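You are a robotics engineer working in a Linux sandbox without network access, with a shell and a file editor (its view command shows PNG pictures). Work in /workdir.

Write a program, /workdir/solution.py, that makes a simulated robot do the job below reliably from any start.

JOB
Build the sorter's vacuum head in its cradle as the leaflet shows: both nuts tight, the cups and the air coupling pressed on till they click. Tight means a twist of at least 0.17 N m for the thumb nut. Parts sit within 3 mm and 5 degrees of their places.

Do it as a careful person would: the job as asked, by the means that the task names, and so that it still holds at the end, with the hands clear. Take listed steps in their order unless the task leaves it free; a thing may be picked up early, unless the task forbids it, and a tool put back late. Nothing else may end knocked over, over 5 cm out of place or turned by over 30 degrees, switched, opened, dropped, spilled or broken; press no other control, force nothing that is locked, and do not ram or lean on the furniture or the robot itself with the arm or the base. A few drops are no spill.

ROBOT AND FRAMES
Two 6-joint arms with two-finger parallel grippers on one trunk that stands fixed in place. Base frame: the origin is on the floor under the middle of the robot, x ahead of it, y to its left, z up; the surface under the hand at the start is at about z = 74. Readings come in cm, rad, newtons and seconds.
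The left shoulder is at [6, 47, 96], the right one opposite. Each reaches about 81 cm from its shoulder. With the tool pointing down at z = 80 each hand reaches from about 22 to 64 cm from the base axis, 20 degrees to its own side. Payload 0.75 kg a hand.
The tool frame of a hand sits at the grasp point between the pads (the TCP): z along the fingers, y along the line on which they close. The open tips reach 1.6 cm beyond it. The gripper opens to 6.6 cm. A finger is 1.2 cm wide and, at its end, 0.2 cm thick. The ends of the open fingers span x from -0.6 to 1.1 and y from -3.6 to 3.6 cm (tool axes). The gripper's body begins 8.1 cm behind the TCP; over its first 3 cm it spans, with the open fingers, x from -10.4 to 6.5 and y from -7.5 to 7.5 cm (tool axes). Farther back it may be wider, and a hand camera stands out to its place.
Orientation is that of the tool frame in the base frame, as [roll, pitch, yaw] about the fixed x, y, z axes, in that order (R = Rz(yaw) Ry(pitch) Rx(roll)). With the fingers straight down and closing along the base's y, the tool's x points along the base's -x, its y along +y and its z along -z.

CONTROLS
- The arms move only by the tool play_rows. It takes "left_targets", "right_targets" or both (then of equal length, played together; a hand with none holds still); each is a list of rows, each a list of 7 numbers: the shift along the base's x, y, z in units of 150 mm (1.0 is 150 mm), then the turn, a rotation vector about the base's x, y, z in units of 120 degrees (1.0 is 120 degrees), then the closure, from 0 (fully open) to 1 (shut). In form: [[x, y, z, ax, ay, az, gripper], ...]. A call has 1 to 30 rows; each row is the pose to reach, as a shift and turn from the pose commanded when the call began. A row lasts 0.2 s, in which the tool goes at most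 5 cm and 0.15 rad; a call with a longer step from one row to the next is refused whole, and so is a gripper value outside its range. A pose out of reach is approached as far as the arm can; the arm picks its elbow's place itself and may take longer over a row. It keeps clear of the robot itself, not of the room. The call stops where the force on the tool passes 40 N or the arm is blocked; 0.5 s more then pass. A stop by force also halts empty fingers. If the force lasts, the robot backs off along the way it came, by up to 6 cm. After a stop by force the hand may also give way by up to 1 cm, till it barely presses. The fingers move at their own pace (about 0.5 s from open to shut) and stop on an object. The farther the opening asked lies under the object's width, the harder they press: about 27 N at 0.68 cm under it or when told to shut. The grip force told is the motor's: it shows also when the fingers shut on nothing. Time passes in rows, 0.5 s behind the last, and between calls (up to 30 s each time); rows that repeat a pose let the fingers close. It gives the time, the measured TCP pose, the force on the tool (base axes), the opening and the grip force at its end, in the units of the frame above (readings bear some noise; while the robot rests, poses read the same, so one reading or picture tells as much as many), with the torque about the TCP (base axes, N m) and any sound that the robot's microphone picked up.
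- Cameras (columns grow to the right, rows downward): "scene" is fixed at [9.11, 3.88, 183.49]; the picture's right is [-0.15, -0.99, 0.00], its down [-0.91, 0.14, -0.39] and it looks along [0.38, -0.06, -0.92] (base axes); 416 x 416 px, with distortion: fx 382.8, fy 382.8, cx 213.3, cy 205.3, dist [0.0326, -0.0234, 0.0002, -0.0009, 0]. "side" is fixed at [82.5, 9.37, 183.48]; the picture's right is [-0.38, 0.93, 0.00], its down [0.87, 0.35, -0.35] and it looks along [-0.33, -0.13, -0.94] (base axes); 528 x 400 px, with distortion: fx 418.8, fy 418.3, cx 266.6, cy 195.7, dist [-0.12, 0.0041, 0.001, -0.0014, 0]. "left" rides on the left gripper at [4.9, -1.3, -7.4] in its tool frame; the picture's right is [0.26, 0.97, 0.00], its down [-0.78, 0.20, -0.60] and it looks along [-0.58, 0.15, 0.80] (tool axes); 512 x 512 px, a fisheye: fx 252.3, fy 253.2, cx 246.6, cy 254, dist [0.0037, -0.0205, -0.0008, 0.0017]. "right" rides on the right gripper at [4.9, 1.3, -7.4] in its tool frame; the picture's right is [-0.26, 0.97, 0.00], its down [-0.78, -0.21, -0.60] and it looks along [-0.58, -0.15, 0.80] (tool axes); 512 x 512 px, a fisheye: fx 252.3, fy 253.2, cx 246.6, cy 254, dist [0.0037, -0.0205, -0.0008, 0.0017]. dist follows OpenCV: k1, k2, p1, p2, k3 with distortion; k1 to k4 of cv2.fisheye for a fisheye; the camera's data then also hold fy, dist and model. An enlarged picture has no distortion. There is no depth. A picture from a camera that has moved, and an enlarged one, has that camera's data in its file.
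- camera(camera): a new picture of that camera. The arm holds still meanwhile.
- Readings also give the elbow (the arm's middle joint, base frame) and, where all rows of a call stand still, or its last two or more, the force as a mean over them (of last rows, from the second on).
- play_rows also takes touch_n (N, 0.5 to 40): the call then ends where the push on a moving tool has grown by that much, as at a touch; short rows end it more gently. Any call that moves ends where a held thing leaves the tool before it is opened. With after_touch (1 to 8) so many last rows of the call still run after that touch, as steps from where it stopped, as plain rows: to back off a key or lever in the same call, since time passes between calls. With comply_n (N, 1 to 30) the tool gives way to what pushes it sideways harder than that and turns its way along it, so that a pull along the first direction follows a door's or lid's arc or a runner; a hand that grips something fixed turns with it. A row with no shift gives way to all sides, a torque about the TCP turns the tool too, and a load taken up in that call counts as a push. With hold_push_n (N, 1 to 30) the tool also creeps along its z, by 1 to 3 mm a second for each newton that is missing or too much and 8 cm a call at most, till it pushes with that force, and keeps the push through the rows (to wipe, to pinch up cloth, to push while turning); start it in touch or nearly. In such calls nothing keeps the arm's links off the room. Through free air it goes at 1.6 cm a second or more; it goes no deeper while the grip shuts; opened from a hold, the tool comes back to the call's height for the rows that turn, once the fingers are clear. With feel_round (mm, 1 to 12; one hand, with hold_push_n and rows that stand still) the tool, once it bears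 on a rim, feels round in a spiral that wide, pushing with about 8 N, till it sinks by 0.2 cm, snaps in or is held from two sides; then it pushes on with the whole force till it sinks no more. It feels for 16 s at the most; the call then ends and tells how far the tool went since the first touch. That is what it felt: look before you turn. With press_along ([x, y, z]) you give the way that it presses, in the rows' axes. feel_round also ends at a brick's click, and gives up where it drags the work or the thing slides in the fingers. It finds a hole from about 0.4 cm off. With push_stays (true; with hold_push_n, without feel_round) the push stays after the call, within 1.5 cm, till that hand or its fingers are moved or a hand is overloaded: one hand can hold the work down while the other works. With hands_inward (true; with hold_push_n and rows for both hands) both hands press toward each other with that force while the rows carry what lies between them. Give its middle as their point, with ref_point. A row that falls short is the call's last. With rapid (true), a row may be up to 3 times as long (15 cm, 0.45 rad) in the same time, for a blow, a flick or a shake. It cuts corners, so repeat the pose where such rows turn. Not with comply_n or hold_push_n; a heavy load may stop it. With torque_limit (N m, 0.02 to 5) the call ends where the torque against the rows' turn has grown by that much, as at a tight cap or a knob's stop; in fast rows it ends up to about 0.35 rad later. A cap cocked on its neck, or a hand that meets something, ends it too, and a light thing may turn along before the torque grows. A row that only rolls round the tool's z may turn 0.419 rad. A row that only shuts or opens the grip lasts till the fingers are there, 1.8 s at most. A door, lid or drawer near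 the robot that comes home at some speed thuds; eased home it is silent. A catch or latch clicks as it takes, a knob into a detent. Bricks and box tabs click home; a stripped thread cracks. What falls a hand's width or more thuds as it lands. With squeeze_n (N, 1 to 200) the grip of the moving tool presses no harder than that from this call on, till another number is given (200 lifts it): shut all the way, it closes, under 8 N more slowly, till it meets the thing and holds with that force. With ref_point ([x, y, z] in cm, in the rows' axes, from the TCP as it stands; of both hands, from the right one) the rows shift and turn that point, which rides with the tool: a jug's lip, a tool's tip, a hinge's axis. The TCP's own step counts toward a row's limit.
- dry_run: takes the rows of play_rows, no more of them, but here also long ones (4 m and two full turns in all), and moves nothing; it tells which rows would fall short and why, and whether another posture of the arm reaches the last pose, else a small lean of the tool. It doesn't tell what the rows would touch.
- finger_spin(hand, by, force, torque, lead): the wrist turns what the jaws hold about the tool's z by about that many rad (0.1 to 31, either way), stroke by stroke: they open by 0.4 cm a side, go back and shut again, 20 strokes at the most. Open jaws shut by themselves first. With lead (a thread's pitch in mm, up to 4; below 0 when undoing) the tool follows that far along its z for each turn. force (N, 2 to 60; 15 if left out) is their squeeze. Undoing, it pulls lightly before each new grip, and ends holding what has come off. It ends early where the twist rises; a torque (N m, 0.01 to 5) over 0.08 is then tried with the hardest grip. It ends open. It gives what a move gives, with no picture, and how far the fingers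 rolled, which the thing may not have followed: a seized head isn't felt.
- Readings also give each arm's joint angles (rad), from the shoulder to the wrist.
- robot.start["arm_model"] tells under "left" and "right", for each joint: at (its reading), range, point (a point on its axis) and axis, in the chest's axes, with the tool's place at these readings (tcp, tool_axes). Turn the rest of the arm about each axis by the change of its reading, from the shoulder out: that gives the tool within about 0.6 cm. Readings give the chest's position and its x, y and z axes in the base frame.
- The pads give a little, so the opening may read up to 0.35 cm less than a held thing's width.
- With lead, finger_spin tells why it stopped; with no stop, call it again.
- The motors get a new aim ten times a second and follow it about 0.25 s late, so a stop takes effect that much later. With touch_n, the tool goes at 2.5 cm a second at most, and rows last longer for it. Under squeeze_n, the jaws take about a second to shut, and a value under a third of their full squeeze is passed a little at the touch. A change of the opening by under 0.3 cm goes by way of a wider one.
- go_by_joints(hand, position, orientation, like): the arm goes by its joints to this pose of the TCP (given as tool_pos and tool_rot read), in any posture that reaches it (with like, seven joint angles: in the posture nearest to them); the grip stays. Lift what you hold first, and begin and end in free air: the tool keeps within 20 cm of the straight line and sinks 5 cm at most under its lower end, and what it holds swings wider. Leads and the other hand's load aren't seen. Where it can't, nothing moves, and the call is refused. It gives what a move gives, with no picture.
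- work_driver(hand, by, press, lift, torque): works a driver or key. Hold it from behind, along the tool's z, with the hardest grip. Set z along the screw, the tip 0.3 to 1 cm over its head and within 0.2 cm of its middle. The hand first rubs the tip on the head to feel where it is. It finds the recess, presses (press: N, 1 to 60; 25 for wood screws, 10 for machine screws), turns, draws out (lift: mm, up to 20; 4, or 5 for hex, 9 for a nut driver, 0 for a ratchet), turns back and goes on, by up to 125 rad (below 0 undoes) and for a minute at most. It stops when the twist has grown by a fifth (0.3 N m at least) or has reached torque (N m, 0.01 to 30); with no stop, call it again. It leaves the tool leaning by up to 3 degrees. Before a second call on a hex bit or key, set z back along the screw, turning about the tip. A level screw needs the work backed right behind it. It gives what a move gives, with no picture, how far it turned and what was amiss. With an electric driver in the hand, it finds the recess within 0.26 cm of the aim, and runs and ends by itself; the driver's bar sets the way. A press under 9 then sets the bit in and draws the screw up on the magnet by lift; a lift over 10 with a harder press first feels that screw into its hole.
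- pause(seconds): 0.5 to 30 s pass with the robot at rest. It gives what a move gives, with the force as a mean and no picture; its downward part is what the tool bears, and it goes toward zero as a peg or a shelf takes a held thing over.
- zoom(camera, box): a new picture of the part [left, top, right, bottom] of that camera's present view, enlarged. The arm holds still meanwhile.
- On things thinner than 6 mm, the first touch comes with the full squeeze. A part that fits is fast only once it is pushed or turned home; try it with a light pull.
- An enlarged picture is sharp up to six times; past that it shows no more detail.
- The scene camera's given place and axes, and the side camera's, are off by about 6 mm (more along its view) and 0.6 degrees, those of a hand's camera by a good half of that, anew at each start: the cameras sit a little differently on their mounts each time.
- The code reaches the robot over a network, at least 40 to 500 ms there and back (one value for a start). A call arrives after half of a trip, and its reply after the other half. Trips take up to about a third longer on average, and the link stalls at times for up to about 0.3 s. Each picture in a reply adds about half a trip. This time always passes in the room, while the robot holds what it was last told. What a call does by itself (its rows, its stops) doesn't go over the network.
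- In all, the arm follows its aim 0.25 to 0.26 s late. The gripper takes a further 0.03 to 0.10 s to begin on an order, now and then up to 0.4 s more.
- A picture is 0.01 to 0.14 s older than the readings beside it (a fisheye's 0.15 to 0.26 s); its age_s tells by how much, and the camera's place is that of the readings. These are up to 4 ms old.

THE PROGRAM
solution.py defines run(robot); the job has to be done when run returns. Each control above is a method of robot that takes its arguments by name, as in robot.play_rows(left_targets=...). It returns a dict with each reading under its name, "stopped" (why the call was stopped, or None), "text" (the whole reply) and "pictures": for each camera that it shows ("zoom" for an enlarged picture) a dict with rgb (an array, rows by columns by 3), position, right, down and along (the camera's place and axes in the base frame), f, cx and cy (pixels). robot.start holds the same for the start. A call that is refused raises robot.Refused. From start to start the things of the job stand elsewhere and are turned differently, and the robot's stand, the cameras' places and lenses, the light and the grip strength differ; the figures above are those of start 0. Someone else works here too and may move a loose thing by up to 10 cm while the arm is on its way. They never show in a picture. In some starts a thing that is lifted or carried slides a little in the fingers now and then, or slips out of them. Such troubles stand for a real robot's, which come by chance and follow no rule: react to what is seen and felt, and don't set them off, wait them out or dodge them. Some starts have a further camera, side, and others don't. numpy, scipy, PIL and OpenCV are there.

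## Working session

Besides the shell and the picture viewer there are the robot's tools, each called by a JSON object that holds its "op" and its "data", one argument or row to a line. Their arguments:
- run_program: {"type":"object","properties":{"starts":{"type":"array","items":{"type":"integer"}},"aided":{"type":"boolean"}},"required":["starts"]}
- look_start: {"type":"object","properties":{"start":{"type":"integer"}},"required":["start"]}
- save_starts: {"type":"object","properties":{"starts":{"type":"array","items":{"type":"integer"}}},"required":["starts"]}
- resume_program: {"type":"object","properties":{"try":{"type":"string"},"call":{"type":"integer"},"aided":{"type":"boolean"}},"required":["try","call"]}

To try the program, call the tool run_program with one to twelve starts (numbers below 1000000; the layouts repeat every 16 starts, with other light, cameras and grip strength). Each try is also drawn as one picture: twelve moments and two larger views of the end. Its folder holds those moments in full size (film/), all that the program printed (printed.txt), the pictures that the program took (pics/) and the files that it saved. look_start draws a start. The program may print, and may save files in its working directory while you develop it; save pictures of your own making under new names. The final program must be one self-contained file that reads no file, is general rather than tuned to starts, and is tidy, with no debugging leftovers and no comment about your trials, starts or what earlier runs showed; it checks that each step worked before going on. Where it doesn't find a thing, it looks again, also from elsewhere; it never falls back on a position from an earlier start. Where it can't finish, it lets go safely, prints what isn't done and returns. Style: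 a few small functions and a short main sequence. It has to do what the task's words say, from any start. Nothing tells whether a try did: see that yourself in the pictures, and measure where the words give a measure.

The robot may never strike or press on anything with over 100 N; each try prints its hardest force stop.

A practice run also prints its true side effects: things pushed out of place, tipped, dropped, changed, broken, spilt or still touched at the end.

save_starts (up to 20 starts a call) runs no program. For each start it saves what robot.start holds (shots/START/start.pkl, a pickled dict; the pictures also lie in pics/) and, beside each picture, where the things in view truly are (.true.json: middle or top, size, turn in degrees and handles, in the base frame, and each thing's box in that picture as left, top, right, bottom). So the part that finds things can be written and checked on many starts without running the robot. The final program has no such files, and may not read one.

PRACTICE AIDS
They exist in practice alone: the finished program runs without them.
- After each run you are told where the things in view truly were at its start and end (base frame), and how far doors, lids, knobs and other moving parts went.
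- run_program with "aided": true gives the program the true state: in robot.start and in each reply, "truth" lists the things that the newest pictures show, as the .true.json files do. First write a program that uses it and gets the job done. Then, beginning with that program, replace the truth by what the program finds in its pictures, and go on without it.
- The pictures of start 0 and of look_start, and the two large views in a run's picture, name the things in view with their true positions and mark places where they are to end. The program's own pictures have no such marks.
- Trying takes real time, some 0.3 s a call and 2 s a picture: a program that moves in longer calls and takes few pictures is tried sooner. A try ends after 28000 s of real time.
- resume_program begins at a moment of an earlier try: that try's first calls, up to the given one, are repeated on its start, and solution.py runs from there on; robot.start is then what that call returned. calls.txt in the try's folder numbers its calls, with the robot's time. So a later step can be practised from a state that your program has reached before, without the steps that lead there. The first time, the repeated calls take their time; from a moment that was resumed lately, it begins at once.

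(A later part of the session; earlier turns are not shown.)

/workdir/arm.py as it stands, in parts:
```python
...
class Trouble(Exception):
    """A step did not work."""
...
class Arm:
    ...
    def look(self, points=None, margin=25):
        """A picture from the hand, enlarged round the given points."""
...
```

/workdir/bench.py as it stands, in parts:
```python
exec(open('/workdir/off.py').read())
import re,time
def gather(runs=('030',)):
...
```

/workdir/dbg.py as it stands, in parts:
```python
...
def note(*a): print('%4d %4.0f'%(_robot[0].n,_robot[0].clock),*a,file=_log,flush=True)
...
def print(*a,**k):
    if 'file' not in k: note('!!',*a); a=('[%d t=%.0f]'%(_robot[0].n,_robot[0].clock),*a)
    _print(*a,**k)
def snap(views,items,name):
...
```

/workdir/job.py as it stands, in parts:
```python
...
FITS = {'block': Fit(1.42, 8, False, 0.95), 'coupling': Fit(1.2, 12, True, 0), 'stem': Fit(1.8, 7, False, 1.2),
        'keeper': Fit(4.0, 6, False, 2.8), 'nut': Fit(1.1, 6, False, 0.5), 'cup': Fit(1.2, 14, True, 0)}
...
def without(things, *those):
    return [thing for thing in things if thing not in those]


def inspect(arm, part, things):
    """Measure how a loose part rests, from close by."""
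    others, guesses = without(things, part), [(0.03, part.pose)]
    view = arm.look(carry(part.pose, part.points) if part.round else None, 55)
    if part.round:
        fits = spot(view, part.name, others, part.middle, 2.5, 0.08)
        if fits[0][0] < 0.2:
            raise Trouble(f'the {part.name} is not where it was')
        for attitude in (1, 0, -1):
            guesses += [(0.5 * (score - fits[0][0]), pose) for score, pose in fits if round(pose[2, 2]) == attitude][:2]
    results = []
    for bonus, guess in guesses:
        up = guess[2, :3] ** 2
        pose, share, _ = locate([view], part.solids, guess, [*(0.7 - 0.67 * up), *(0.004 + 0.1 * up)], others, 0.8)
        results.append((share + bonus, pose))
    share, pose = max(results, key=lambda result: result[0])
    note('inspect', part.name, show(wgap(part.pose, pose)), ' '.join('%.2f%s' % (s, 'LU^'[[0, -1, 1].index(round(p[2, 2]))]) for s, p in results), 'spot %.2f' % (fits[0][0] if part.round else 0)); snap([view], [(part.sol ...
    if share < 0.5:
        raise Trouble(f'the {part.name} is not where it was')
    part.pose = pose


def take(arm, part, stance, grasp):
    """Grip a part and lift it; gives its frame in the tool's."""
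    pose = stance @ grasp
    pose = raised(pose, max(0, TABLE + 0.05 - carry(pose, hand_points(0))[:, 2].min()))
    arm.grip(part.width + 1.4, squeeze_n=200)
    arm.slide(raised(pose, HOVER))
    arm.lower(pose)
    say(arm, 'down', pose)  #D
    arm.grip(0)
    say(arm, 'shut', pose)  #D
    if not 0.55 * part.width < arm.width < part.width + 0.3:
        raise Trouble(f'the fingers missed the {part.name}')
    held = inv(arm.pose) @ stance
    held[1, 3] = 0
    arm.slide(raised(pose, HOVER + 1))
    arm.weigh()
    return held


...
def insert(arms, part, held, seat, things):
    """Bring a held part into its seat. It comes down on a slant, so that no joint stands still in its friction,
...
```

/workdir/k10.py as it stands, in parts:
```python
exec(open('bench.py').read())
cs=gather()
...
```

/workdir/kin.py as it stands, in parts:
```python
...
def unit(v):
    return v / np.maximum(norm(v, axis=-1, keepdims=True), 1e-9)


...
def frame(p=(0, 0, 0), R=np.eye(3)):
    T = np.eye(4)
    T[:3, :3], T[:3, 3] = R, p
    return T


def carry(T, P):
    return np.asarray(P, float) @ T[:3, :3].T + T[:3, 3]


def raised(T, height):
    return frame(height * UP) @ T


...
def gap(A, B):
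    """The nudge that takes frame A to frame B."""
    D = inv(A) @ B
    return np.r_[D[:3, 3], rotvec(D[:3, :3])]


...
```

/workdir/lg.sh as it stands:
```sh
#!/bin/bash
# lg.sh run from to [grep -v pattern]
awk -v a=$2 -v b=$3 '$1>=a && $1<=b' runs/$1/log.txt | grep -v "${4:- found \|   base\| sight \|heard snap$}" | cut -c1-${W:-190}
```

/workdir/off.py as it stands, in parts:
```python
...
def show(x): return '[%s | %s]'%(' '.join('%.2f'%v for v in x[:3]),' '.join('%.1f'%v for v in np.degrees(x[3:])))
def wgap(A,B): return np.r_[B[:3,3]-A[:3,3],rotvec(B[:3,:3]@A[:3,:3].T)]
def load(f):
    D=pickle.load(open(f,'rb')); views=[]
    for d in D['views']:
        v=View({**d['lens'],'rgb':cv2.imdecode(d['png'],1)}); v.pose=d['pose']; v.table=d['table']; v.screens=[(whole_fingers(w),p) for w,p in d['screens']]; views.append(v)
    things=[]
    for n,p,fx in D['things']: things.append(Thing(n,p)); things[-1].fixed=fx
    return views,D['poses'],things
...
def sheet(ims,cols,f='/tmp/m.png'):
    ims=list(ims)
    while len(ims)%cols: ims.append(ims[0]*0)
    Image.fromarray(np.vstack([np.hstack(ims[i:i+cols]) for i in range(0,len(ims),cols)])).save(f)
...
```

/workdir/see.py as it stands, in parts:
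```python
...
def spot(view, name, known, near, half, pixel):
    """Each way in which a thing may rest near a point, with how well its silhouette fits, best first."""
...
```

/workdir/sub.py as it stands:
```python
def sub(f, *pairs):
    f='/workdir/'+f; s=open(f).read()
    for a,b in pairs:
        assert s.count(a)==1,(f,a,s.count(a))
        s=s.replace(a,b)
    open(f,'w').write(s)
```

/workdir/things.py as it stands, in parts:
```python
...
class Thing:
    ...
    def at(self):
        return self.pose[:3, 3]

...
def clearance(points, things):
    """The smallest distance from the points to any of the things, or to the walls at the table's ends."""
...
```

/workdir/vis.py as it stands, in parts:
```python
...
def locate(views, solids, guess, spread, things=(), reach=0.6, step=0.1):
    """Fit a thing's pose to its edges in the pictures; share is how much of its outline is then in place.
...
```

```bash
cd /workdir; cat > /tmp/e.py <<'EOF'
import sys; sys.path.insert(0,'/workdir')
from sub import sub
s=open('/workdir/job.py').read()
a=s.index('def inspect(arm'); b=s.index('def take(arm')
s=s[:a]+'''def likely_poses(view, part, others):
    """How a part may rest, each pose with a bonus: as it was known, and the ways that suit its silhouette."""
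    guesses = []
    fits = spot(view, part.name, others, part.middle, 2.5, 0.08) if part.round else []
    for score, pose in fits:
        if score > max(0.2, fits[0][0] - 0.4) and all(pose[:3, 2] @ other[:3, 2] < 0.6 for _, other in guesses):
            guesses.append((0.4 * (score - fits[0][0]), pose))
    return [(0.03, part.pose), *guesses[:4]]


def inspect(arm, part, things):
    """Measure how a loose part rests, from close by."""
    others, view = without(things, part), arm.look(carry(part.pose, part.points) if part.round else None, 55)
    away, results = unit((part.at - view.pose[:3, 3]) * [1, 1, 0]), []
    for bonus, guess in likely_poses(view, part, others):
        up = guess[2, :3] ** 2
        for shift in (0, -0.4, 0.4):
            fix = locate([view], part.solids, frame(shift * away) @ guess, [*(0.7 - 0.55 * up), *(0.015 + 0.1 * up)], others, 0.8)
            results.append((fix.share + bonus, fix.pose))
            if fix.share > 0.9:
                break
    share, pose = max(results, key=lambda result: result[0])
    note('inspect', part.name, show(wgap(part.pose, pose)), ' '.join('%.2f%s' % (s, 'LU^'[[0, -1, 1].index(round(p[2, 2]))]) for s, p in sorted(results, key=lambda r: -r[0])[:5])); snap([view], [(part.solids, pose)], 'inspect')  #D
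    if share < 0.5:
        raise Trouble(f'the {part.name} is not where it was')
    part.pose = pose


'''+s[b:]
open('/workdir/job.py','w').write(s)
EOF
python /tmp/e.py; cat > k11.py <<'EOF'
exec(open('bench.py').read())
cs=[c for c in gather(tuple(sys.argv[2:]) or ('030',)) if c[0]=='inspect']
half=int(sys.argv[1])
for c in cs[half::2]:
    tag,name,f,v=c; views,poses,things=load(f); P=poses[0]
    me=min((t for t in things if t.name==name and not t.fixed),key=lambda t:norm(t.at-P[:3,3]+v[:3])); others=without(things,me)
    view=views[0]; t0=time.time(); part=me
    away, results = unit((part.at - view.pose[:3, 3]) * [1, 1, 0]), []
    for bonus, guess in likely_poses(view, part, others):
        up = guess[2, :3] ** 2
        for shift in (0, -0.4, 0.4):
            fix = locate([view], part.solids, frame(shift * away) @ guess, [*(0.7 - 0.55 * up), *(0.015 + 0.1 * up)], others, 0.8)
            results.append((fix.share + bonus, fix.pose))
            if fix.share > 0.9: break
    share,pose=max(results,key=lambda r:r[0]); cl=lambda p:'LU^'[[0,-1,1].index(round(p[2,2]))]
    rival=max([(s,cl(p)) for s,p in results if p[:3,2]@pose[:3,2]<0.6],default=(0,''))
    print(f[14:-12],name,cl(me.pose),'->',cl(P),'new %.2f%s rival %.2f%s'%(share,cl(pose),*rival),'vs old',show(wgap(P,pose)),'z %.2f tilt %.1f'%(pose[2,3],np.degrees(np.arccos(abs(pose[2,2])))),'%.1fs'%(time.time()-t0),flush=True)
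EOF
export OMP_NUM_THREADS=1; (python k11.py 0 > /tmp/a0.txt 2>&1 & python k11.py 1 > /tmp/a1.txt 2>&1; wait); cat /tmp/a0.txt /tmp/a1.txt | sort -k2,2 -k7,7 | awk '{c[$2]++; if(c[$2]<=9)print}' | cut -c1-170; wc -l /tmp/a?.txt
```

```text
030_start1/o0048 block ^ -> ^ new 0.94^ rival 0.00 vs old [-0.00 -0.00 -0.04 | -0.1 -0.1 -0.0] z 73.94 tilt 0.1 0.1s
030_start1/o0085 block ^ -> ^ new 0.94^ rival 0.00 vs old [-0.00 -0.01 -0.03 | -0.2 -0.1 -0.0] z 73.95 tilt 0.2 0.2s
030_start5/o0049 block ^ -> ^ new 0.94^ rival 0.00 vs old [0.01 0.01 -0.20 | -0.2 0.5 -0.0] z 73.78 tilt 0.5 0.2s
030_start0/o0050 block ^ -> ^ new 0.95^ rival 0.00 vs old [0.00 0.00 -0.02 | -0.0 0.2 0.0] z 73.98 tilt 0.3 0.2s
030_start2/o0048 block ^ -> ^ new 0.95^ rival 0.00 vs old [0.00 0.01 0.24 | -0.1 0.2 -0.0] z 74.27 tilt 0.3 0.2s
030_start4/o0048 block ^ -> ^ new 0.95^ rival 0.00 vs old [0.01 -0.01 0.00 | -0.3 0.0 0.0] z 74.01 tilt 0.4 0.2s
030_start6/o0049 block ^ -> ^ new 0.95^ rival 0.00 vs old [-0.02 0.00 -0.07 | -0.1 0.5 -0.0] z 73.90 tilt 0.6 0.2s
030_start7/o0048 block ^ -> ^ new 0.96^ rival 0.00 vs old [-0.07 0.01 -0.14 | -0.5 0.2 0.0] z 73.83 tilt 0.6 0.2s
030_start7/o0064 block ^ -> ^ new 0.96^ rival 0.00 vs old [-0.01 0.01 -0.09 | -0.1 0.0 0.0] z 73.88 tilt 0.1 0.2s
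030_start6/o0075 coupling L -> L new 0.80L rival 0.64L vs old [-0.26 5.10 0.09 | 0.0 -0.1 179.8] z 75.00 tilt 90.0 1.0s
030_start6/o0110 coupling L -> L new 0.82L rival 0.53L vs old [0.04 -0.02 -0.22 | -0.1 0.4 -0.0] z 74.66 tilt 89.7 1.0s
030_start7/o0090 coupling ^ -> ^ new 0.85^ rival 0.36L vs old [-0.00 -0.07 -0.07 | 0.1 0.0 -0.0] z 73.91 tilt 0.1 1.0s
030_start5/o0101 coupling ^ -> ^ new 0.86^ rival 0.41L vs old [-0.01 -0.05 -0.37 | 0.5 0.2 0.0] z 73.62 tilt 0.5 0.7s
030_start1/o0109 coupling ^ -> ^ new 0.91^ rival 0.13L vs old [-0.01 -0.05 -0.24 | -0.1 -0.6 -0.0] z 73.74 tilt 0.6 1.0s
030_start0/o0075 coupling ^ -> ^ new 0.92^ rival 0.33L vs old [-0.01 -0.09 -0.07 | 0.1 -0.2 -0.0] z 73.90 tilt 0.3 0.8s
030_start2/o0072 coupling ^ -> ^ new 0.93^ rival 0.34L vs old [0.02 -0.10 -0.09 | 0.2 0.5 -0.0] z 73.86 tilt 0.6 0.9s
030_start3/o0073 coupling ^ -> ^ new 0.93^ rival 0.28L vs old [-0.01 0.06 -0.32 | 1.0 0.3 0.0] z 73.67 tilt 1.0 0.9s
030_start4/o0072 coupling ^ -> ^ new 0.94^ rival 0.28L vs old [0.00 -0.01 -0.05 | 0.7 0.0 0.0] z 73.95 tilt 0.8 0.5s
030_start3/o0740 cup ^ -> ^ new 0.87^ rival 0.35L vs old [0.05 0.00 -0.04 | 0.3 -0.3 -0.0] z 73.94 tilt 0.4 1.1s
030_start3/o0786 cup ^ -> L new 0.88L rival 0.36^ vs old [-0.01 0.01 -0.16 | -2.5 -1.6 -1.5] z 74.63 tilt 77.6 1.0s
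030_start7/o0579 cup ^ -> ^ new 0.88^ rival 0.29L vs old [0.03 0.02 -0.01 | 0.4 -0.6 0.0] z 73.99 tilt 0.8 1.1s
030_start0/o0535 cup ^ -> ^ new 0.89^ rival 0.39L vs old [0.04 -0.02 -0.03 | -0.1 -0.3 -0.0] z 73.92 tilt 0.4 0.7s
030_start3/o0711 cup ^ -> ^ new 0.89^ rival 0.31L vs old [0.19 -0.02 -0.25 | 0.1 -0.1 -0.0] z 73.73 tilt 0.2 0.9s
030_start3/o0763 cup ^ -> ^ new 0.90^ rival 0.28L vs old [-0.01 0.03 -0.03 | -0.1 -0.2 -0.0] z 73.94 tilt 0.3 0.8s
030_start7/o0487 cup ^ -> ^ new 0.90^ rival 0.28L vs old [0.02 0.03 -0.02 | 0.3 -0.2 -0.0] z 73.92 tilt 0.4 0.8s
030_start7/o0529 cup ^ -> L new 0.91L rival 0.27^ vs old [-0.01 0.00 -0.07 | 0.1 -0.5 0.1] z 74.71 tilt 77.6 0.6s
030_start2/o0600 cup ^ -> ^ new 0.92^ rival 0.26L vs old [-0.12 -0.11 -0.22 | 0.0 0.2 -0.0] z 73.76 tilt 0.3 1.2s
030_start0/o0202 keeper ^ -> ^ new 0.91^ rival 0.00 vs old [0.01 0.02 -0.02 | -0.1 0.0 0.0] z 75.59 tilt 0.1 0.4s
030_start4/o0192 keeper ^ -> ^ new 0.93^ rival 0.00 vs old [0.01 0.01 -0.00 | -0.1 -0.0 0.0] z 75.61 tilt 0.0 0.1s
030_start7/o0209 keeper ^ -> ^ new 0.93^ rival 0.00 vs old [-0.01 0.04 -0.12 | -0.1 0.1 0.0] z 75.47 tilt 0.1 0.3s
030_start5/o0280 keeper ^ -> ^ new 0.95^ rival 0.00 vs old [0.00 -0.06 0.42 | -0.5 0.0 -0.1] z 76.03 tilt 0.4 0.1s
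030_start1/o0229 keeper ^ -> ^ new 1.00^ rival 0.00 vs old [0.00 0.01 -0.05 | -0.0 0.2 0.0] z 75.56 tilt 0.2 0.1s
030_start2/o0191 keeper ^ -> ^ new 1.00^ rival 0.00 vs old [0.01 0.07 0.13 | -0.1 0.2 0.0] z 75.76 tilt 0.2 0.1s
030_start6/o0238 keeper ^ -> ^ new 1.00^ rival 0.00 vs old [0.00 -0.01 -0.00 | 0.1 0.2 0.0] z 75.61 tilt 0.3 0.1s
030_start3/o0258 keeper ^ -> ^ new 1.02^ rival 0.00 vs old [0.04 -0.06 0.26 | -0.1 -0.0 0.0] z 75.88 tilt 0.1 0.1s
030_start7/o0233 nut ^ -> ^ new 0.61^ rival 0.31L vs old [-0.07 0.01 0.08 | -0.1 -1.0 -0.0] z 74.09 tilt 1.0 0.8s
030_start0/o0225 nut ^ -> ^ new 0.88^ rival 0.48U vs old [0.02 0.00 -0.07 | -0.2 0.5 -0.0] z 73.91 tilt 0.5 0.7s
030_start2/o0233 nut ^ -> ^ new 0.88^ rival 0.25L vs old [-0.03 -0.00 0.02 | -0.2 0.9 0.0] z 74.03 tilt 1.0 1.0s
030_start5/o0439 nut ^ -> ^ new 0.90^ rival 0.48U vs old [0.04 0.03 -0.13 | -0.2 0.6 -0.0] z 73.84 tilt 0.7 1.1s
030_start1/o0379 nut ^ -> ^ new 0.92^ rival 0.51U vs old [0.02 0.02 -0.08 | 0.0 0.5 -0.0] z 73.88 tilt 0.5 0.9s
030_start5/o0304 nut ^ -> ^ new 0.92^ rival 0.36L vs old [0.04 -0.04 -0.04 | -0.1 -0.0 -0.0] z 73.94 tilt 0.1 0.8s
030_start0/o0263 nut ^ -> ^ new 0.93^ rival 0.55U vs old [0.02 -0.01 -0.09 | 0.1 0.6 -0.0] z 73.88 tilt 0.7 0.8s
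030_start5/o0476 nut ^ -> ^ new 0.93^ rival 0.50U vs old [0.09 0.04 -0.25 | 0.3 0.8 -0.0] z 73.73 tilt 0.8 0.8s
030_start0/o0383 nut ^ -> ^ new 0.96^ rival 0.48U vs old [-0.00 -0.00 0.01 | -0.1 -0.1 -0.0] z 74.00 tilt 0.2 0.5s
030_start3/o0126 stem ^ -> ^ new 0.83^ rival 0.00L vs old [-0.01 -0.32 0.15 | 0.1 -0.6 -0.0] z 74.55 tilt 0.7 0.4s
030_start0/o0122 stem ^ -> ^ new 0.89^ rival 0.27L vs old [-0.14 0.23 0.18 | 0.2 -0.2 -0.0] z 74.57 tilt 0.4 0.5s
030_start4/o0096 stem ^ -> ^ new 0.89^ rival 0.00 vs old [-0.06 -0.26 0.13 | 0.0 0.2 0.0] z 74.54 tilt 0.2 0.5s
030_start3/o0178 stem ^ -> ^ new 0.90^ rival 0.52L vs old [-0.22 0.04 0.16 | 0.0 0.1 -0.0] z 74.55 tilt 0.1 0.6s
030_start5/o0254 stem ^ -> ^ new 0.90^ rival 0.72L vs old [-0.05 0.02 0.08 | 0.1 -0.2 -0.0] z 74.47 tilt 0.3 0.5s
030_start3/o0149 stem ^ -> L new 0.91^ rival 0.74L vs old [-5.89 1.44 -0.39 | 122.5 -15.6 -116.9] z 74.30 tilt 0.3 0.6s
030_start5/o0196 stem ^ -> ^ new 0.91^ rival 0.72L vs old [-0.08 0.01 0.10 | 0.1 -0.3 -0.0] z 74.49 tilt 0.3 0.5s
030_start1/o0157 stem ^ -> ^ new 0.93^ rival -0.14L vs old [-0.05 -0.26 0.20 | 0.6 -0.2 -0.0] z 74.62 tilt 0.6 0.4s
030_start4/o0120 stem ^ -> ^ new 0.93^ rival 0.00 vs old [-0.30 0.08 0.20 | 0.2 0.1 -0.0] z 74.61 tilt 0.1 0.2s
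   67 /tmp/a0.txt
   66 /tmp/a1.txt
  133 total
```

```bash
cd /workdir; cat /tmp/a0.txt /tmp/a1.txt | awk '{printf "%.2f %s\n", $7-$9, $0}' | sort -n | head -12 | cut -c1-170; echo; cat /tmp/a0.txt /tmp/a1.txt | awk '{print $(NF-3), $2, $7}' | sort -k2,2 -k1,1n | awk '{a[$2]=a[$2]" "$1} END{for(k in a)print k,a[k]}'; python - <<'EOF'
exec(open('/workdir/off.py').read())
ims=[]
for f in ('030_start7/o0233','030_start6/o0075','030_start5/o0254'):
    v,p,t=load('/workdir/runs/'+f+'_inspect.pkl'); ims.append(cv2.resize(v[0].lens['rgb'],(500,500)))
sheet(ims,3)
EOF
```

```text
0.05 030_start6/o0158 stem ^ -> ^ new 0.99L rival 0.94^ vs old [-0.26 0.15 0.29 | -48.7 83.2 46.4] z 74.69 tilt 87.0 0.7s
0.12 030_start5/o0225 stem ^ -> ^ new 0.96^ rival 0.84L vs old [-0.02 0.01 0.06 | 0.0 -0.4 -0.0] z 74.45 tilt 0.5 0.8s
0.13 030_start5/o0173 stem ^ -> ^ new 1.00^ rival 0.87L vs old [-0.18 0.00 0.18 | 0.1 -0.2 -0.0] z 74.57 tilt 0.3 0.4s
0.16 030_start6/o0075 coupling L -> L new 0.80L rival 0.64L vs old [-0.26 5.10 0.09 | 0.0 -0.1 179.8] z 75.00 tilt 90.0 1.0s
0.17 030_start3/o0149 stem ^ -> L new 0.91^ rival 0.74L vs old [-5.89 1.44 -0.39 | 122.5 -15.6 -116.9] z 74.30 tilt 0.3 0.6s
0.18 030_start0/o0145 stem ^ -> ^ new 0.99^ rival 0.81L vs old [-0.27 0.01 0.26 | 0.4 -0.3 -0.0] z 74.64 tilt 0.6 0.6s
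0.18 030_start5/o0254 stem ^ -> ^ new 0.90^ rival 0.72L vs old [-0.05 0.02 0.08 | 0.1 -0.2 -0.0] z 74.47 tilt 0.3 0.5s
0.19 030_start5/o0196 stem ^ -> ^ new 0.91^ rival 0.72L vs old [-0.08 0.01 0.10 | 0.1 -0.3 -0.0] z 74.49 tilt 0.3 0.5s
0.19 030_start7/o0160 stem ^ -> ^ new 0.99^ rival 0.80L vs old [-0.29 0.03 0.27 | 0.2 0.0 -0.0] z 74.65 tilt 0.2 0.4s
0.22 030_start2/o0165 stem ^ -> ^ new 1.01^ rival 0.79L vs old [-0.05 0.00 0.07 | 0.1 -0.3 -0.0] z 74.46 tilt 0.4 0.6s
0.22 030_start3/o0209 stem ^ -> ^ new 0.97^ rival 0.75L vs old [-0.16 -0.05 0.13 | -0.1 0.4 -0.0] z 74.52 tilt 0.3 0.4s
0.22 030_start7/o0183 stem ^ -> ^ new 0.97^ rival 0.75L vs old [-0.23 0.00 0.25 | 0.3 -0.2 -0.0] z 74.64 tilt 0.4 0.7s

nut  73.73 73.74 73.80 73.84 73.88 73.88 73.91 73.93 73.94 73.96 73.97 73.98 73.98 73.99 73.99 74.00 74.01 74.02 74.03 74.03 74.04 74.09
block  73.78 73.83 73.88 73.89 73.90 73.94 73.95 73.98 74.01 74.27
cup  73.62 73.65 73.73 73.73 73.76 73.76 73.79 73.83 73.84 73.85 73.89 73.89 73.91 73.91 73.92 73.92 73.94 73.94 73.94 73.94 73.95 73.95 73.96 73.97 73.97 73.98 73.99 73.99 73.99 74.00 74.00 74.01 74.02 74.02 74.03 74.04 74.09 74.53 74.58 74.61 74.63 74.63 74.71 74.76 74.79 74.86
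coupling  73.62 73.67 73.74 73.81 73.86 73.90 73.91 73.95 74.66 74.78 74.88 75.00
stem  74.30 74.32 74.38 74.39 74.45 74.45 74.46 74.46 74.47 74.47 74.49 74.52 74.54 74.55 74.55 74.55 74.57 74.57 74.57 74.60 74.60 74.60 74.61 74.62 74.64 74.64 74.65 74.67 74.68 74.68 74.69 74.69 74.72 74.75 74.78
keeper  75.47 75.56 75.59 75.61 75.61 75.76 75.88 76.03
```

View /tmp/m.png

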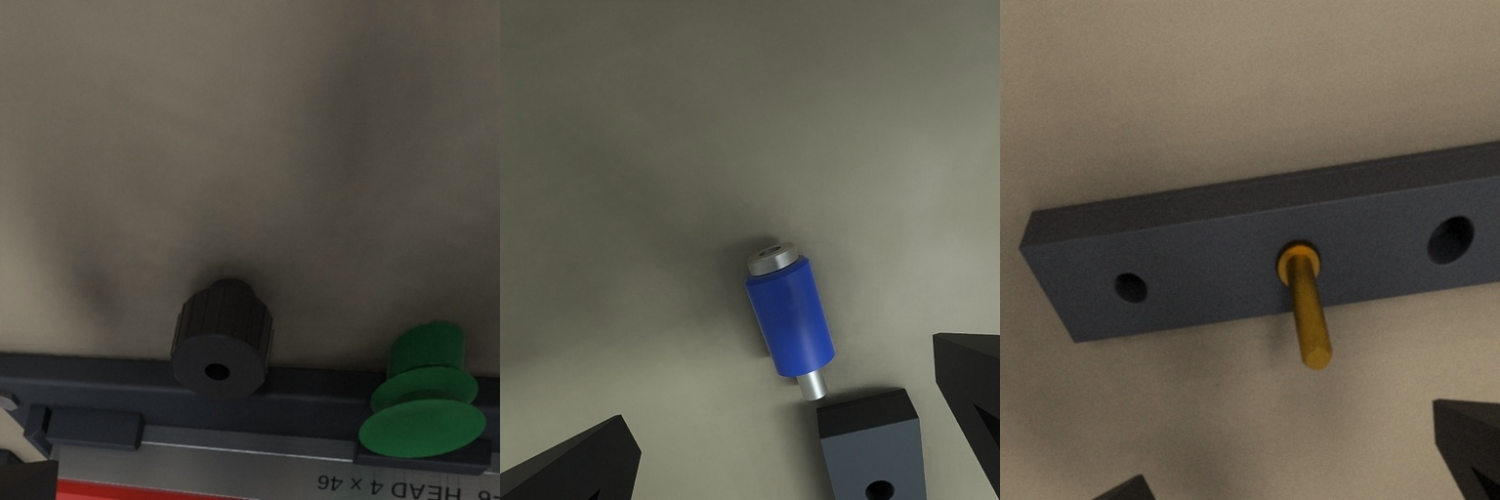

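```bash
cd /workdir; cat > /tmp/e.py <<'EOF'
import sys; sys.path.insert(0,'/workdir')
from sub import sub
sub('job.py',('''        if score > max(0.2, fits[0][0] - 0.4) and all(pose[:3, 2] @ other[:3, 2] < 0.6 for _, other in guesses):
            guesses.append((0.4 * (score - fits[0][0]), pose))
    return [(0.03, part.pose), *guesses[:4]]
''','''        if score > max(0.2, fits[0][0] - 0.4) and all(pose[:3, 2] @ other[:3, 2] < 0.6 for _, other in guesses):
            guesses.append((0.4 * (score - fits[0][0]), pose))
    return [(0.06, part.pose), *guesses[:4]]
'''),
("[*(0.7 - 0.55 * up), *(0.015 + 0.1 * up)], others, 0.8)\n            results.append((fix.share + bonus, fix.pose))",
 "[*(0.7 - 0.6 * up), *(0.015 + 0.1 * up)], others, 0.8)\n            lies_in_something = up[2] < 0.5 and clearance(carry(fix.pose, part.points), others) < -0.4\n            results.append((fix.share + bonus - 0.3 * lies_in_something, fix.pose))"))
sub('k11.py',("[*(0.7 - 0.55 * up), *(0.015 + 0.1 * up)], others, 0.8)\n            results.append((fix.share + bonus, fix.pose))",
 "[*(0.7 - 0.6 * up), *(0.015 + 0.1 * up)], others, 0.8)\n            lies_in_something = up[2] < 0.5 and clearance(carry(fix.pose, part.points), others) < -0.4\n            results.append((fix.share + bonus - 0.3 * lies_in_something, fix.pose))"))
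EOF
python /tmp/e.py; export OMP_NUM_THREADS=1; (python k11.py 0 > /tmp/a0.txt 2>&1 & python k11.py 1 > /tmp/a1.txt 2>&1; wait); cat /tmp/a0.txt /tmp/a1.txt | awk '{printf "%.2f %s\n", $7-$9, $0}' | sort -n | head -6 | cut -c1-170;cat /tmp/a0.txt /tmp/a1.txt | sort -k7,7 | head -6 | cut -c1-170; cat /tmp/a0.txt /tmp/a1.txt | awk '{print $(NF-3), $2, $7}' | sort -k2,2 -k1,1n | awk '{a[$2]=a[$2]" "$1} END{for(k in a)print k,a[k]}'
cat > k12.py <<'EOF'
exec(open('bench.py').read())
# find_at_seat: shares for present parts, and for absent ones (same seat in the earlier line-up pictures)
R=collections.defaultdict(list)
for f in sorted(glob.glob('/workdir/runs/030*/log.txt'))[int(sys.argv[1])::2]:
    cur=None
    for l in open(f):
        w=l.split()
        if len(w)<4: continue
        if w[2]=='route': cur=w[3]
        if w[2] not in('seated','line_up'): continue
        name=w[3] if w[2]=='seated' else cur
        views,poses,things=load(f[:-7]+'o%04d_measure.pkl'%int(w[0])); seat=poses[1]; part=Thing(name,seat)
        built=[t for t in things if t.fixed and t.name in FITS] or things[:1]
        if w[2]=='line_up':
            if name in('block','keeper'): continue
            built=built+[Thing(name,poses[0])]
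        fix=max((locate(views,part.solids,raised(seat,z),[0.2, 0.2, 0.3, 0.04, 0.04, 0.005],built,0.35) for z in np.arange(0, FITS[name].rise + 0.8, 0.5)),key=lambda f:f.share)
        R[w[2],name].append((round(fix.share,2),np.round(gap(seat,fix.pose)[2],2)))
for k,v in sorted(R.items()):
    v=np.array(v); print(k,np.sort(v[:,0])[[0,1,len(v)//2,-2,-1]],'z',np.sort(v[:,1])[[0,1,len(v)//2,-2,-1]])
EOF
(python k12.py 0 > /tmp/a0.txt 2>&1 & python k12.py 1 > /tmp/a1.txt 2>&1; wait); sort /tmp/a0.txt /tmp/a1.txt
```

```text
0.03 030_start6/o0158 stem ^ -> ^ new 0.99L rival 0.96^ vs old [-0.25 0.16 0.28 | -48.7 83.2 46.4] z 74.69 tilt 87.0 0.6s
0.13 030_start6/o0075 coupling L -> L new 0.80L rival 0.67L vs old [-0.26 5.10 0.08 | 0.0 -0.0 179.9] z 74.99 tilt 90.0 0.7s
0.23 030_start6/o0090 coupling L -> L new 0.95L rival 0.72L vs old [0.01 -0.00 -0.09 | 0.2 -0.8 0.1] z 74.79 tilt 89.1 0.5s
0.35 030_start6/o0110 coupling L -> L new 0.89L rival 0.54L vs old [0.03 -0.01 -0.19 | -0.0 0.2 0.0] z 74.70 tilt 89.9 0.7s
0.36 030_start7/o0233 nut ^ -> ^ new 0.65^ rival 0.29L vs old [-0.06 0.01 0.07 | -0.1 -0.9 -0.0] z 74.08 tilt 1.0 0.8s
0.40 030_start0/o0263 nut ^ -> ^ new 0.96^ rival 0.56U vs old [0.02 -0.01 -0.08 | 0.1 0.6 -0.0] z 73.89 tilt 0.7 0.7s
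030_start7/o0233 nut ^ -> ^ new 0.65^ rival 0.29L vs old [-0.06 0.01 0.07 | -0.1 -0.9 -0.0] z 74.08 tilt 1.0 0.8s
030_start6/o0075 coupling L -> L new 0.80L rival 0.67L vs old [-0.26 5.10 0.08 | 0.0 -0.0 179.9] z 74.99 tilt 90.0 0.7s
030_start5/o0101 coupling ^ -> ^ new 0.84^ rival 0.40L vs old [-0.01 0.01 -0.31 | 0.3 0.3 0.0] z 73.68 tilt 0.4 0.7s
030_start3/o0126 stem ^ -> ^ new 0.85^ rival -0.30L vs old [-0.01 -0.29 0.11 | -0.1 -0.4 -0.0] z 74.51 tilt 0.5 0.2s
030_start0/o0122 stem ^ -> ^ new 0.87^ rival -0.01L vs old [-0.11 0.18 0.15 | 0.2 -0.2 -0.0] z 74.54 tilt 0.3 0.7s
030_start0/o0225 nut ^ -> ^ new 0.88^ rival 0.42U vs old [0.01 0.00 -0.06 | -0.2 0.4 -0.0] z 73.92 tilt 0.5 0.9s
nut  73.74 73.75 73.81 73.88 73.89 73.89 73.92 73.93 73.94 73.97 73.97 73.98 73.98 73.99 73.99 74.00 74.01 74.02 74.03 74.03 74.04 74.08
block  73.80 73.85 73.89 73.90 73.91 73.95 73.96 73.98 74.01 74.21
cup  73.64 73.66 73.74 73.74 73.77 73.77 73.80 73.84 73.85 73.86 73.89 73.90 73.91 73.92 73.92 73.92 73.94 73.94 73.95 73.95 73.95 73.95 73.96 73.97 73.98 73.98 73.99 73.99 73.99 74.00 74.00 74.01 74.02 74.02 74.02 74.04 74.09 74.55 74.59 74.62 74.65 74.65 74.72 74.76 74.80 74.85
coupling  73.68 73.69 73.79 73.82 73.87 73.91 73.92 73.95 74.70 74.79 74.88 74.99
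stem  74.33 74.33 74.38 74.39 74.44 74.44 74.44 74.45 74.45 74.46 74.47 74.49 74.50 74.51 74.52 74.52 74.54 74.54 74.54 74.55 74.55 74.56 74.56 74.56 74.57 74.58 74.59 74.59 74.61 74.61 74.62 74.64 74.69 74.69 74.71
keeper  75.49 75.56 75.59 75.61 75.61 75.74 75.85 75.99
('line_up', 'coupling') [0.14 0.15 0.17 0.17 0.19] z [0.06 0.07 0.58 0.58 1.13]
('line_up', 'coupling') [0.15 0.15 0.16 0.16 0.28] z [-0.01  0.72  0.8   0.8   1.57]
('line_up', 'cup') [0.06 0.08 0.11 0.14 0.18] z [-0.3  -0.28  0.09  1.85  1.95]
('line_up', 'cup') [0.07 0.08 0.1  0.13 0.2 ] z [-0.14 -0.11  0.82  1.8   1.93]
('line_up', 'nut') [0.07 0.1  0.13 0.16 0.17] z [-0.06  0.    0.18  0.61  1.16]
('line_up', 'nut') [0.1  0.11 0.14 0.17 0.17] z [-0.14  0.07  0.15  0.34  1.37]
('line_up', 'stem') [0.13 0.16 0.21 0.25 0.3 ] z [-0.01  0.06  0.09  0.16  1.79]
('line_up', 'stem') [0.13 0.17 0.21 0.26 0.28] z [0.07 0.07 0.09 1.74 1.75]
('seated', 'block') [0.39 0.91 0.92 0.93 0.94] z [-0.05 -0.03 -0.02 -0.    0.34]
('seated', 'block') [0.93 0.93 0.93 0.93 0.95] z [-0.01 -0.    0.01  0.01  0.01]
('seated', 'coupling') [0.15 0.68 0.88 0.9  0.9 ] z [-0.11 -0.1  -0.09 -0.08  0.01]
('seated', 'coupling') [0.82 0.91 0.92 0.92 0.93] z [-0.11 -0.1  -0.09 -0.09 -0.08]
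('seated', 'cup') [0.06 0.1  0.83 0.93 0.95] z [-0.02 -0.02  0.02  1.56  1.65]
('seated', 'cup') [0.08 0.08 0.86 0.95 0.96] z [-0.12 -0.09  0.01  1.5   1.64]
('seated', 'keeper') [0.74 0.78 0.8  0.8  0.82] z [-0.07 -0.    0.08  0.08  0.14]
('seated', 'keeper') [0.78 0.8  0.85 0.85 0.93] z [-0.08 -0.06  0.07  0.07  0.08]
('seated', 'nut') [0.1  0.65 0.78 0.9  0.92] z [-0.03 -0.03  0.38  0.62  0.64]
('seated', 'nut') [0.13 0.65 0.74 0.87 0.87] z [-0.06 -0.03  0.55  0.66  0.93]
('seated', 'stem') [0.18 0.18 0.92 0.97 0.98] z [0.   0.   0.02 0.11 0.11]
('seated', 'stem') [0.8  0.89 0.95 0.97 0.98] z [-0.02  0.01  0.02  0.04  0.23]
```

```bash
cd /workdir; grep -h "furnish" runs/030_start*/log.txt | cut -c1-100; grep -h "seated nut" runs/030_start*/log.txt | cut -c1-100;  python - <<'EOF'
exec(open('/workdir/off.py').read())
v,p,t=load('/workdir/runs/030_start6/o0158_inspect.pkl'); print([(x.name,x.at.round(1)) for x in t])
EOF
```

```text
  48   76 furnish leaflet [75.54 -0.56 74.  ] 0.84
  48   76 furnish rack [ 62.75 -32.15  74.  ] 0.72
  46   82 furnish leaflet [75.34  5.57 74.  ] 0.77
  46   82 furnish rack [ 62.85 -31.8   74.  ] 0.63
  46   70 furnish leaflet [72.21 -2.23 74.  ] 0.85
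  46   70 furnish rack [ 62.95 -32.35  74.  ] 0.73
  46   69 furnish leaflet [73.46 -2.51 74.  ] 0.80
  46   69 furnish rack [ 63.15 -32.75  74.  ] 0.69
  46   74 furnish leaflet [73.66  1.4  74.  ] 0.86
  46   74 furnish rack [ 63.4  -32.15  74.  ] 0.70
  46   69 furnish leaflet [77.43  0.3  74.  ] 0.79
  46   69 furnish rack [ 63.3  -32.25  74.  ] 0.68
  46   73 furnish leaflet [74.77  4.95 74.  ] 0.81
  46   73 furnish rack [ 63.4  -32.45  74.  ] 0.70
  46   75 furnish leaflet [73.87  9.82 74.  ] 0.78
  46   75 furnish rack [ 62.8  -31.95  74.  ] 0.70
 240  469 seated nut 0.08 [-0.03 0.05 0.39 | 0.2 0.3 -0.0]
 284  526 seated nut 0.78 [0.02 -0.01 0.56 | -0.4 0.2 0.0]
 379  708 seated nut 0.76 [-0.00 -0.02 -0.03 | -0.4 -0.5 0.0]
 412  771 seated nut 0.72 [0.00 0.01 0.62 | -0.6 -0.2 -0.0]
 506  964 seated nut 0.74 [-0.01 -0.11 0.01 | -0.7 -0.2 -0.0]
 274  578 seated nut 0.84 [-0.01 -0.02 0.57 | -0.6 0.7 0.0]
 375  799 seated nut 0.75 [0.01 -0.02 -0.01 | 0.1 0.2 0.0]
 411  880 seated nut 0.69 [-0.02 0.05 0.55 | -0.5 -0.2 0.0]
 511 1098 seated nut 0.67 [-0.02 0.01 -0.03 | -0.1 0.3 -0.0]
 262  455 seated nut 0.72 [-0.04 -0.05 0.56 | -0.4 -0.2 0.0]
 356  628 seated nut 0.84 [-0.01 0.02 -0.03 | -0.1 -0.1 0.0]
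 381  669 seated nut 0.62 [0.00 -0.00 0.64 | 0.3 -0.3 0.0]
 490  879 seated nut 0.66 [0.04 -0.04 0.09 | -0.5 0.0 -0.0]
 324  552 seated nut 0.74 [-0.00 0.01 0.58 | -0.6 0.1 0.0]
 397  712 seated nut 0.85 [-0.03 0.00 0.18 | -0.2 0.2 -0.0]
 475  820 seated nut 0.80 [-0.02 -0.02 -0.01 | -0.6 -0.1 0.0]
 500  859 seated nut 0.69 [-0.02 0.02 0.62 | -0.5 -0.3 -0.0]
 593 1031 seated nut 0.62 [-0.01 -0.01 -0.02 | -0.6 0.2 -0.0]
 255  477 seated nut 0.85 [0.00 -0.05 0.58 | -0.4 -0.0 0.0]
 347  662 seated nut 0.77 [-0.01 -0.00 -0.03 | 0.0 0.1 0.0]
 372  706 seated nut 0.69 [-0.00 -0.01 0.62 | -0.4 0.1 -0.0]
 479  902 seated nut 0.69 [0.03 0.01 -0.02 | -0.5 0.0 0.0]
 325  546 seated nut 0.74 [-0.07 -0.04 0.65 | 0.0 0.6 0.0]
 435  729 seated nut 0.72 [-0.02 -0.07 0.09 | -0.2 0.0 0.0]
 453  767 seated nut 0.08 [0.05 0.00 0.63 | -0.2 0.8 -0.0]
 497  816 seated nut 0.67 [0.02 -0.02 0.65 | 0.2 0.2 0.0]
 609 1011 seated nut 0.64 [0.04 -0.03 0.05 | -0.2 -0.1 -0.0]
 304  586 seated nut 0.84 [0.05 0.01 0.59 | -0.3 0.1 0.0]
 369  739 seated nut 0.89 [0.01 -0.01 0.25 | -0.1 0.2 -0.0]
 481  922 seated nut 0.77 [0.01 0.02 0.00 | -0.3 0.0 0.0]
 506  965 seated nut 0.68 [-0.00 -0.00 0.58 | -0.7 -0.4 -0.0]
 598 1146 seated nut 0.68 [-0.00 -0.03 0.01 | -0.5 0.1 -0.0]
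 254  494 seated nut 0.65 [0.03 -0.11 0.66 | 0.3 0.5 0.0]
 344  674 seated nut 0.75 [0.00 -0.02 0.02 | -0.2 -0.1 0.0]
 369  720 seated nut 0.69 [-0.01 0.00 0.62 | 0.1 0.0 0.0]
 458  904 seated nut 0.71 [0.01 -0.00 -0.05 | -0.1 0.1 -0.0]
[('cradle', array([57.3, -0.2, 74. ])), ('leaflet', array([74.8,  4.9, 74. ])), ('keeper', array([63.2, 32.8, 75.6])), ('stand', array([63.2, 32.8, 75.6])), ('block', array([57.2, -0.2, 75.2])), ('coupling', array([61.6, -0.3, 76.6])), ('stem', array([ 63.9, -28.2,  74.4])), ('rack', array([ 63.4, -32.4,  74. ])), ('stem', array([ 63.9, -23.7,  74.4])), ('stem', array([57.3,  6.7, 75.9])), ('stem', array([ 63.4, -32.3,  74.4])), ('cup', array([ 50.3, -23.1,  74. ])), ('cup', array([ 73.2, -27.5,  74. ])), ('cup', array([ 50.8, -10.3,  74. ])), ('cup', array([ 33.7, -25. ,  74. ])), ('nut', array([ 70.3, -18.8,  74. ])), ('nut', array([ 54.8, -42.5,  74. ]))]
```

```bash
cd /workdir; W=170 ./lg.sh 030_start6 304 482 | cut -c1-170; W=170 ./lg.sh 030_start3 324 476 | cut -c1-150
```

```text
 304  586 seated nut 0.84 [0.05 0.01 0.59 | -0.3 0.1 0.0]
 312  599 straddle l [-0.11 0.08 -0.22 | 0.4 0.4 -0.1] F [-6  5  1] w 3.45 
 314  604 stroke 0 twist 0.00 l [0.10 0.23 -0.06 | 0.1 0.3 -0.0] F [-6  4 -3] w 2.28 
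 318  614 stroke 1 twist 0.07 l [0.05 0.14 -0.01 | 0.1 0.2 0.2] F [-5  3 -1] w 2.34 
 322  624 stroke 2 twist 0.12 l [0.09 0.07 0.18 | -0.0 -0.0 0.4] F [ 2 -1 -1] w 2.4 
 326  632 stroke 3 twist 0.06 l [0.04 0.15 0.09 | 0.2 0.1 0.1] F [ 5 -2  0] w 2.34 
 330  642 stroke 4 twist 0.07 l [-0.01 0.13 0.04 | 0.0 0.3 0.2] F [-11   8  -4] w 2.34 
 334  651 stroke 5 twist 0.11 l [-0.00 0.15 -0.09 | 0.1 0.2 0.4] F [-8  6  0] w 2.34 
 338  662 stroke 6 twist 0.07 l [0.12 0.15 -0.05 | -0.2 0.0 0.3] F [-9  7  0] w 2.37 
 342  671 stroke 7 twist 0.13 l [0.14 0.09 -0.04 | -0.0 0.0 0.5] F [ 7 -3  2] w 2.4 
 346  680 stroke 8 twist 0.07 l [0.02 0.27 -0.21 | -0.0 0.4 0.4] F [-5  5  0] w 2.34 
 350  690 stroke 9 twist 0.11 l [0.09 0.22 -0.19 | 0.1 0.2 0.5] F [-8  7  0] w 2.37 
 354  701 stroke 10 twist 0.07 l [0.34 0.73 -0.31 | 0.3 0.1 0.7] F [ 6 -1  0] w 2.13 
 357  708 !! the fingers missed the nut
 369  739 seated nut 0.89 [0.01 -0.01 0.25 | -0.1 0.2 -0.0]
 400  780 straddle l [-0.21 0.01 -0.45 | 0.4 0.7 -0.1] F [-9  6  1] w 3.51 
 402  785 stroke 0 twist 0.07 l [0.14 0.21 -0.31 | 0.0 0.1 0.3] F [-1  0 -4] w 2.37 
 406  795 stroke 1 twist 0.11 l [0.08 -0.11 0.20 | -0.2 0.0 0.3] F [-6  3  0] w 2.4 
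 410  804 stroke 2 twist 0.11 l [0.05 0.22 -0.27 | 0.0 0.3 0.5] F [ 4 -4  0] w 2.34 
 414  814 stroke 3 twist 0.13 l [0.08 -0.14 0.25 | -0.3 -0.0 0.4] F [ 4 -3  2] w 2.37 
 418  825 stroke 4 twist 0.07 l [0.07 0.13 -0.02 | -0.0 0.0 0.2] F [-8  5 -4] w 2.4 
 422  834 stroke 5 twist 0.05 l [0.09 0.02 0.06 | -0.2 -0.2 -0.0] F [ 6 -4  1] w 2.4 
 426  844 stroke 6 twist 0.17 l [0.07 -0.00 0.46 | -0.2 -0.0 0.6] F [ 5 -4  4] w 2.34 
 430  856 stroke 7 twist 0.01 l [0.57 1.14 -0.16 | 0.5 0.2 0.7] F [1 3 0] w 1.71 
 435  865 stroke 8 twist 0.04 l [-0.30 -0.05 -0.13 | 0.1 0.7 -0.1] F [ 2 -1  3] w 0.93 stopped in row 6 (left): the torque grew by the amount asked
 441  873 straddle l [-0.10 -0.13 -0.02 | 0.0 -0.2 -0.3] F [-4  3  2] w 3.51 
 448  881 firm [0.32 0.4  0.33 0.07 0.21 0.2 ]
 455  890 straddle l [-0.13 0.04 -0.15 | 0.1 0.4 -0.0] F [ 2 -2  2] w 3.48 
 458  896 stroke 0 twist 0.04 l [-0.35 -0.07 0.08 | 0.4 0.6 -0.1] F [ 3 -3  3] w 1.08 stopped in row 7 (left): the torque grew by the amount asked
 464  903 straddle l [-0.04 0.08 -0.29 | 0.3 0.3 -0.1] F [-4  2  2] w 3.54 
 474  915 firm [0.33 0.39 0.29 0.32 0.28 0.27 0.16 0.18 0.34]
 481  922 seated nut 0.77 [0.01 0.02 0.00 | -0.3 0.0 0.0]
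 481  922 == done nut real 1483
 481  922 route nut [ 70.3 -18.8  74. ] right tilt 40 [ 22.  64.  50.  11.  27. -16.] -> [ 57.04 -12.03  78.87] [ 28.  44.  79.  45.  28. -67.] True 2.4
 324  552 seated nut 0.74 [-0.00 0.01 0.58 | -0.6 0.1 0.0]
 332  565 straddle l [0.02 -0.07 -0.11 | 0.2 0.0 0.0] F [-1  0  2] w 3.51 
 334  569 stroke 0 twist 0.08 l [0.10 0.11 -0.17 | -0.2 0.1 0.4] F [11 -8 -1] w 2.38 
 338  578 stroke 1 twist 0.09 l [0.07 0.01 -0.01 | -0.1 -0.1 0.3] F [15 -9  1] w 2.32 
 342  587 stroke 2 twist 0.08 l [0.23 0.15 0.49 | -0.1 -0.2 0.4] F [10 -7  3] w 2.38 
 346  596 stroke 3 twist 0.12 l [-0.03 0.22 0.38 | 0.3 0.2 0.5] F [-1  1  2] w 2.35 
 350  604 stroke 4 twist 0.08 l [0.03 0.01 0.26 | -0.1 -0.0 0.3] F [-2  2  0] w 2.55 
 354  613 stroke 5 twist 0.05 l [0.04 -0.03 0.34 | 0.0 -0.1 0.0] F [-10   7   0] w 2.35 
 358  622 stroke 6 twist 0.15 l [0.04 0.15 -0.05 | 0.1 0.2 0.7] F [-10   8   0] w 2.32 
 362  631 stroke 7 twist 0.05 l [0.07 0.17 0.04 | 0.1 -0.0 0.2] F [-4  4  0] w 2.35 
 366  640 stroke 8 twist 0.10 l [0.12 0.19 0.24 | 0.2 0.0 0.4] F [-8  7  0] w 2.35 
 370  649 stroke 9 twist 0.12 l [0.27 0.33 0.07 | 0.2 -0.1 0.7] F [12 -7  2] w 2.35 
 374  658 stroke 10 twist 0.14 l [0.11 0.33 0.04 | 0.2 0.2 0.8] F [-5  5  0] w 2.26 
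 378  667 stroke 11 twist 0.06 l [0.36 0.58 0.07 | 0.3 -0.0 0.6] F [ 6 -2  3] w 2.06 
 382  677 stroke 12 twist 0.12 l [0.55 1.19 -0.20 | 0.7 0.2 1.4] F [-11  12  -2] w 1.25 
 385  683 !! the fingers missed the nut
 397  712 seated nut 0.85 [-0.03 0.00 0.18 | -0.2 0.2 -0.0]
 428  749 straddle l [-0.16 0.03 -0.49 | 0.2 0.4 -0.1] F [ 4 -3  0] w 3.51 
 430  754 stroke 0 twist 0.11 l [0.12 0.32 -0.41 | 0.3 0.1 0.6] F [ 2 -1 -1] w 2.29 
 434  763 stroke 1 twist 0.15 l [0.06 0.10 -0.27 | -0.1 -0.2 0.7] F [ 14 -10   0] w 2.32 
 438  771 stroke 2 twist 0.11 l [0.01 0.01 0.05 | -0.1 -0.0 0.4] F [ 2 -2 -1] w 2.38 
 442  779 stroke 3 twist 0.11 l [-0.03 -0.21 0.38 | -0.2 -0.1 0.3] F [-3  2 -1] w 2.35 
 446  788 stroke 4 twist 0.13 l [0.03 0.08 0.32 | 0.1 -0.1 0.5] F [-3  2  0] w 2.35 
 451  797 stroke 5 twist 0.01 l [-0.01 0.00 -0.00 | -0.0 0.0 0.0] F [1 0 0] w 2.38 stopped in row 10 (left): the torque grew by the amount asked
 457  803 straddle l [0.07 0.05 0.13 | -0.0 -0.1 0.1] F [ 1 -1  2] w 3.48 
 468  814 firm [0.14 0.19 0.17 0.2  0.21 0.29 0.33 0.4  0.37 0.32]
 475  820 seated nut 0.80 [-0.02 -0.02 -0.01 | -0.6 -0.1 0.0]
 475  820 == done nut real 1309
 475  820 route nut [ 55.8 -32.3  74. ] right tilt 15 [16. 40. 90.  2. 35. -5.] -> [ 56.86 -11.9   78.86] [34. 54. 52.  2. 59. -6.] True 1.8
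```

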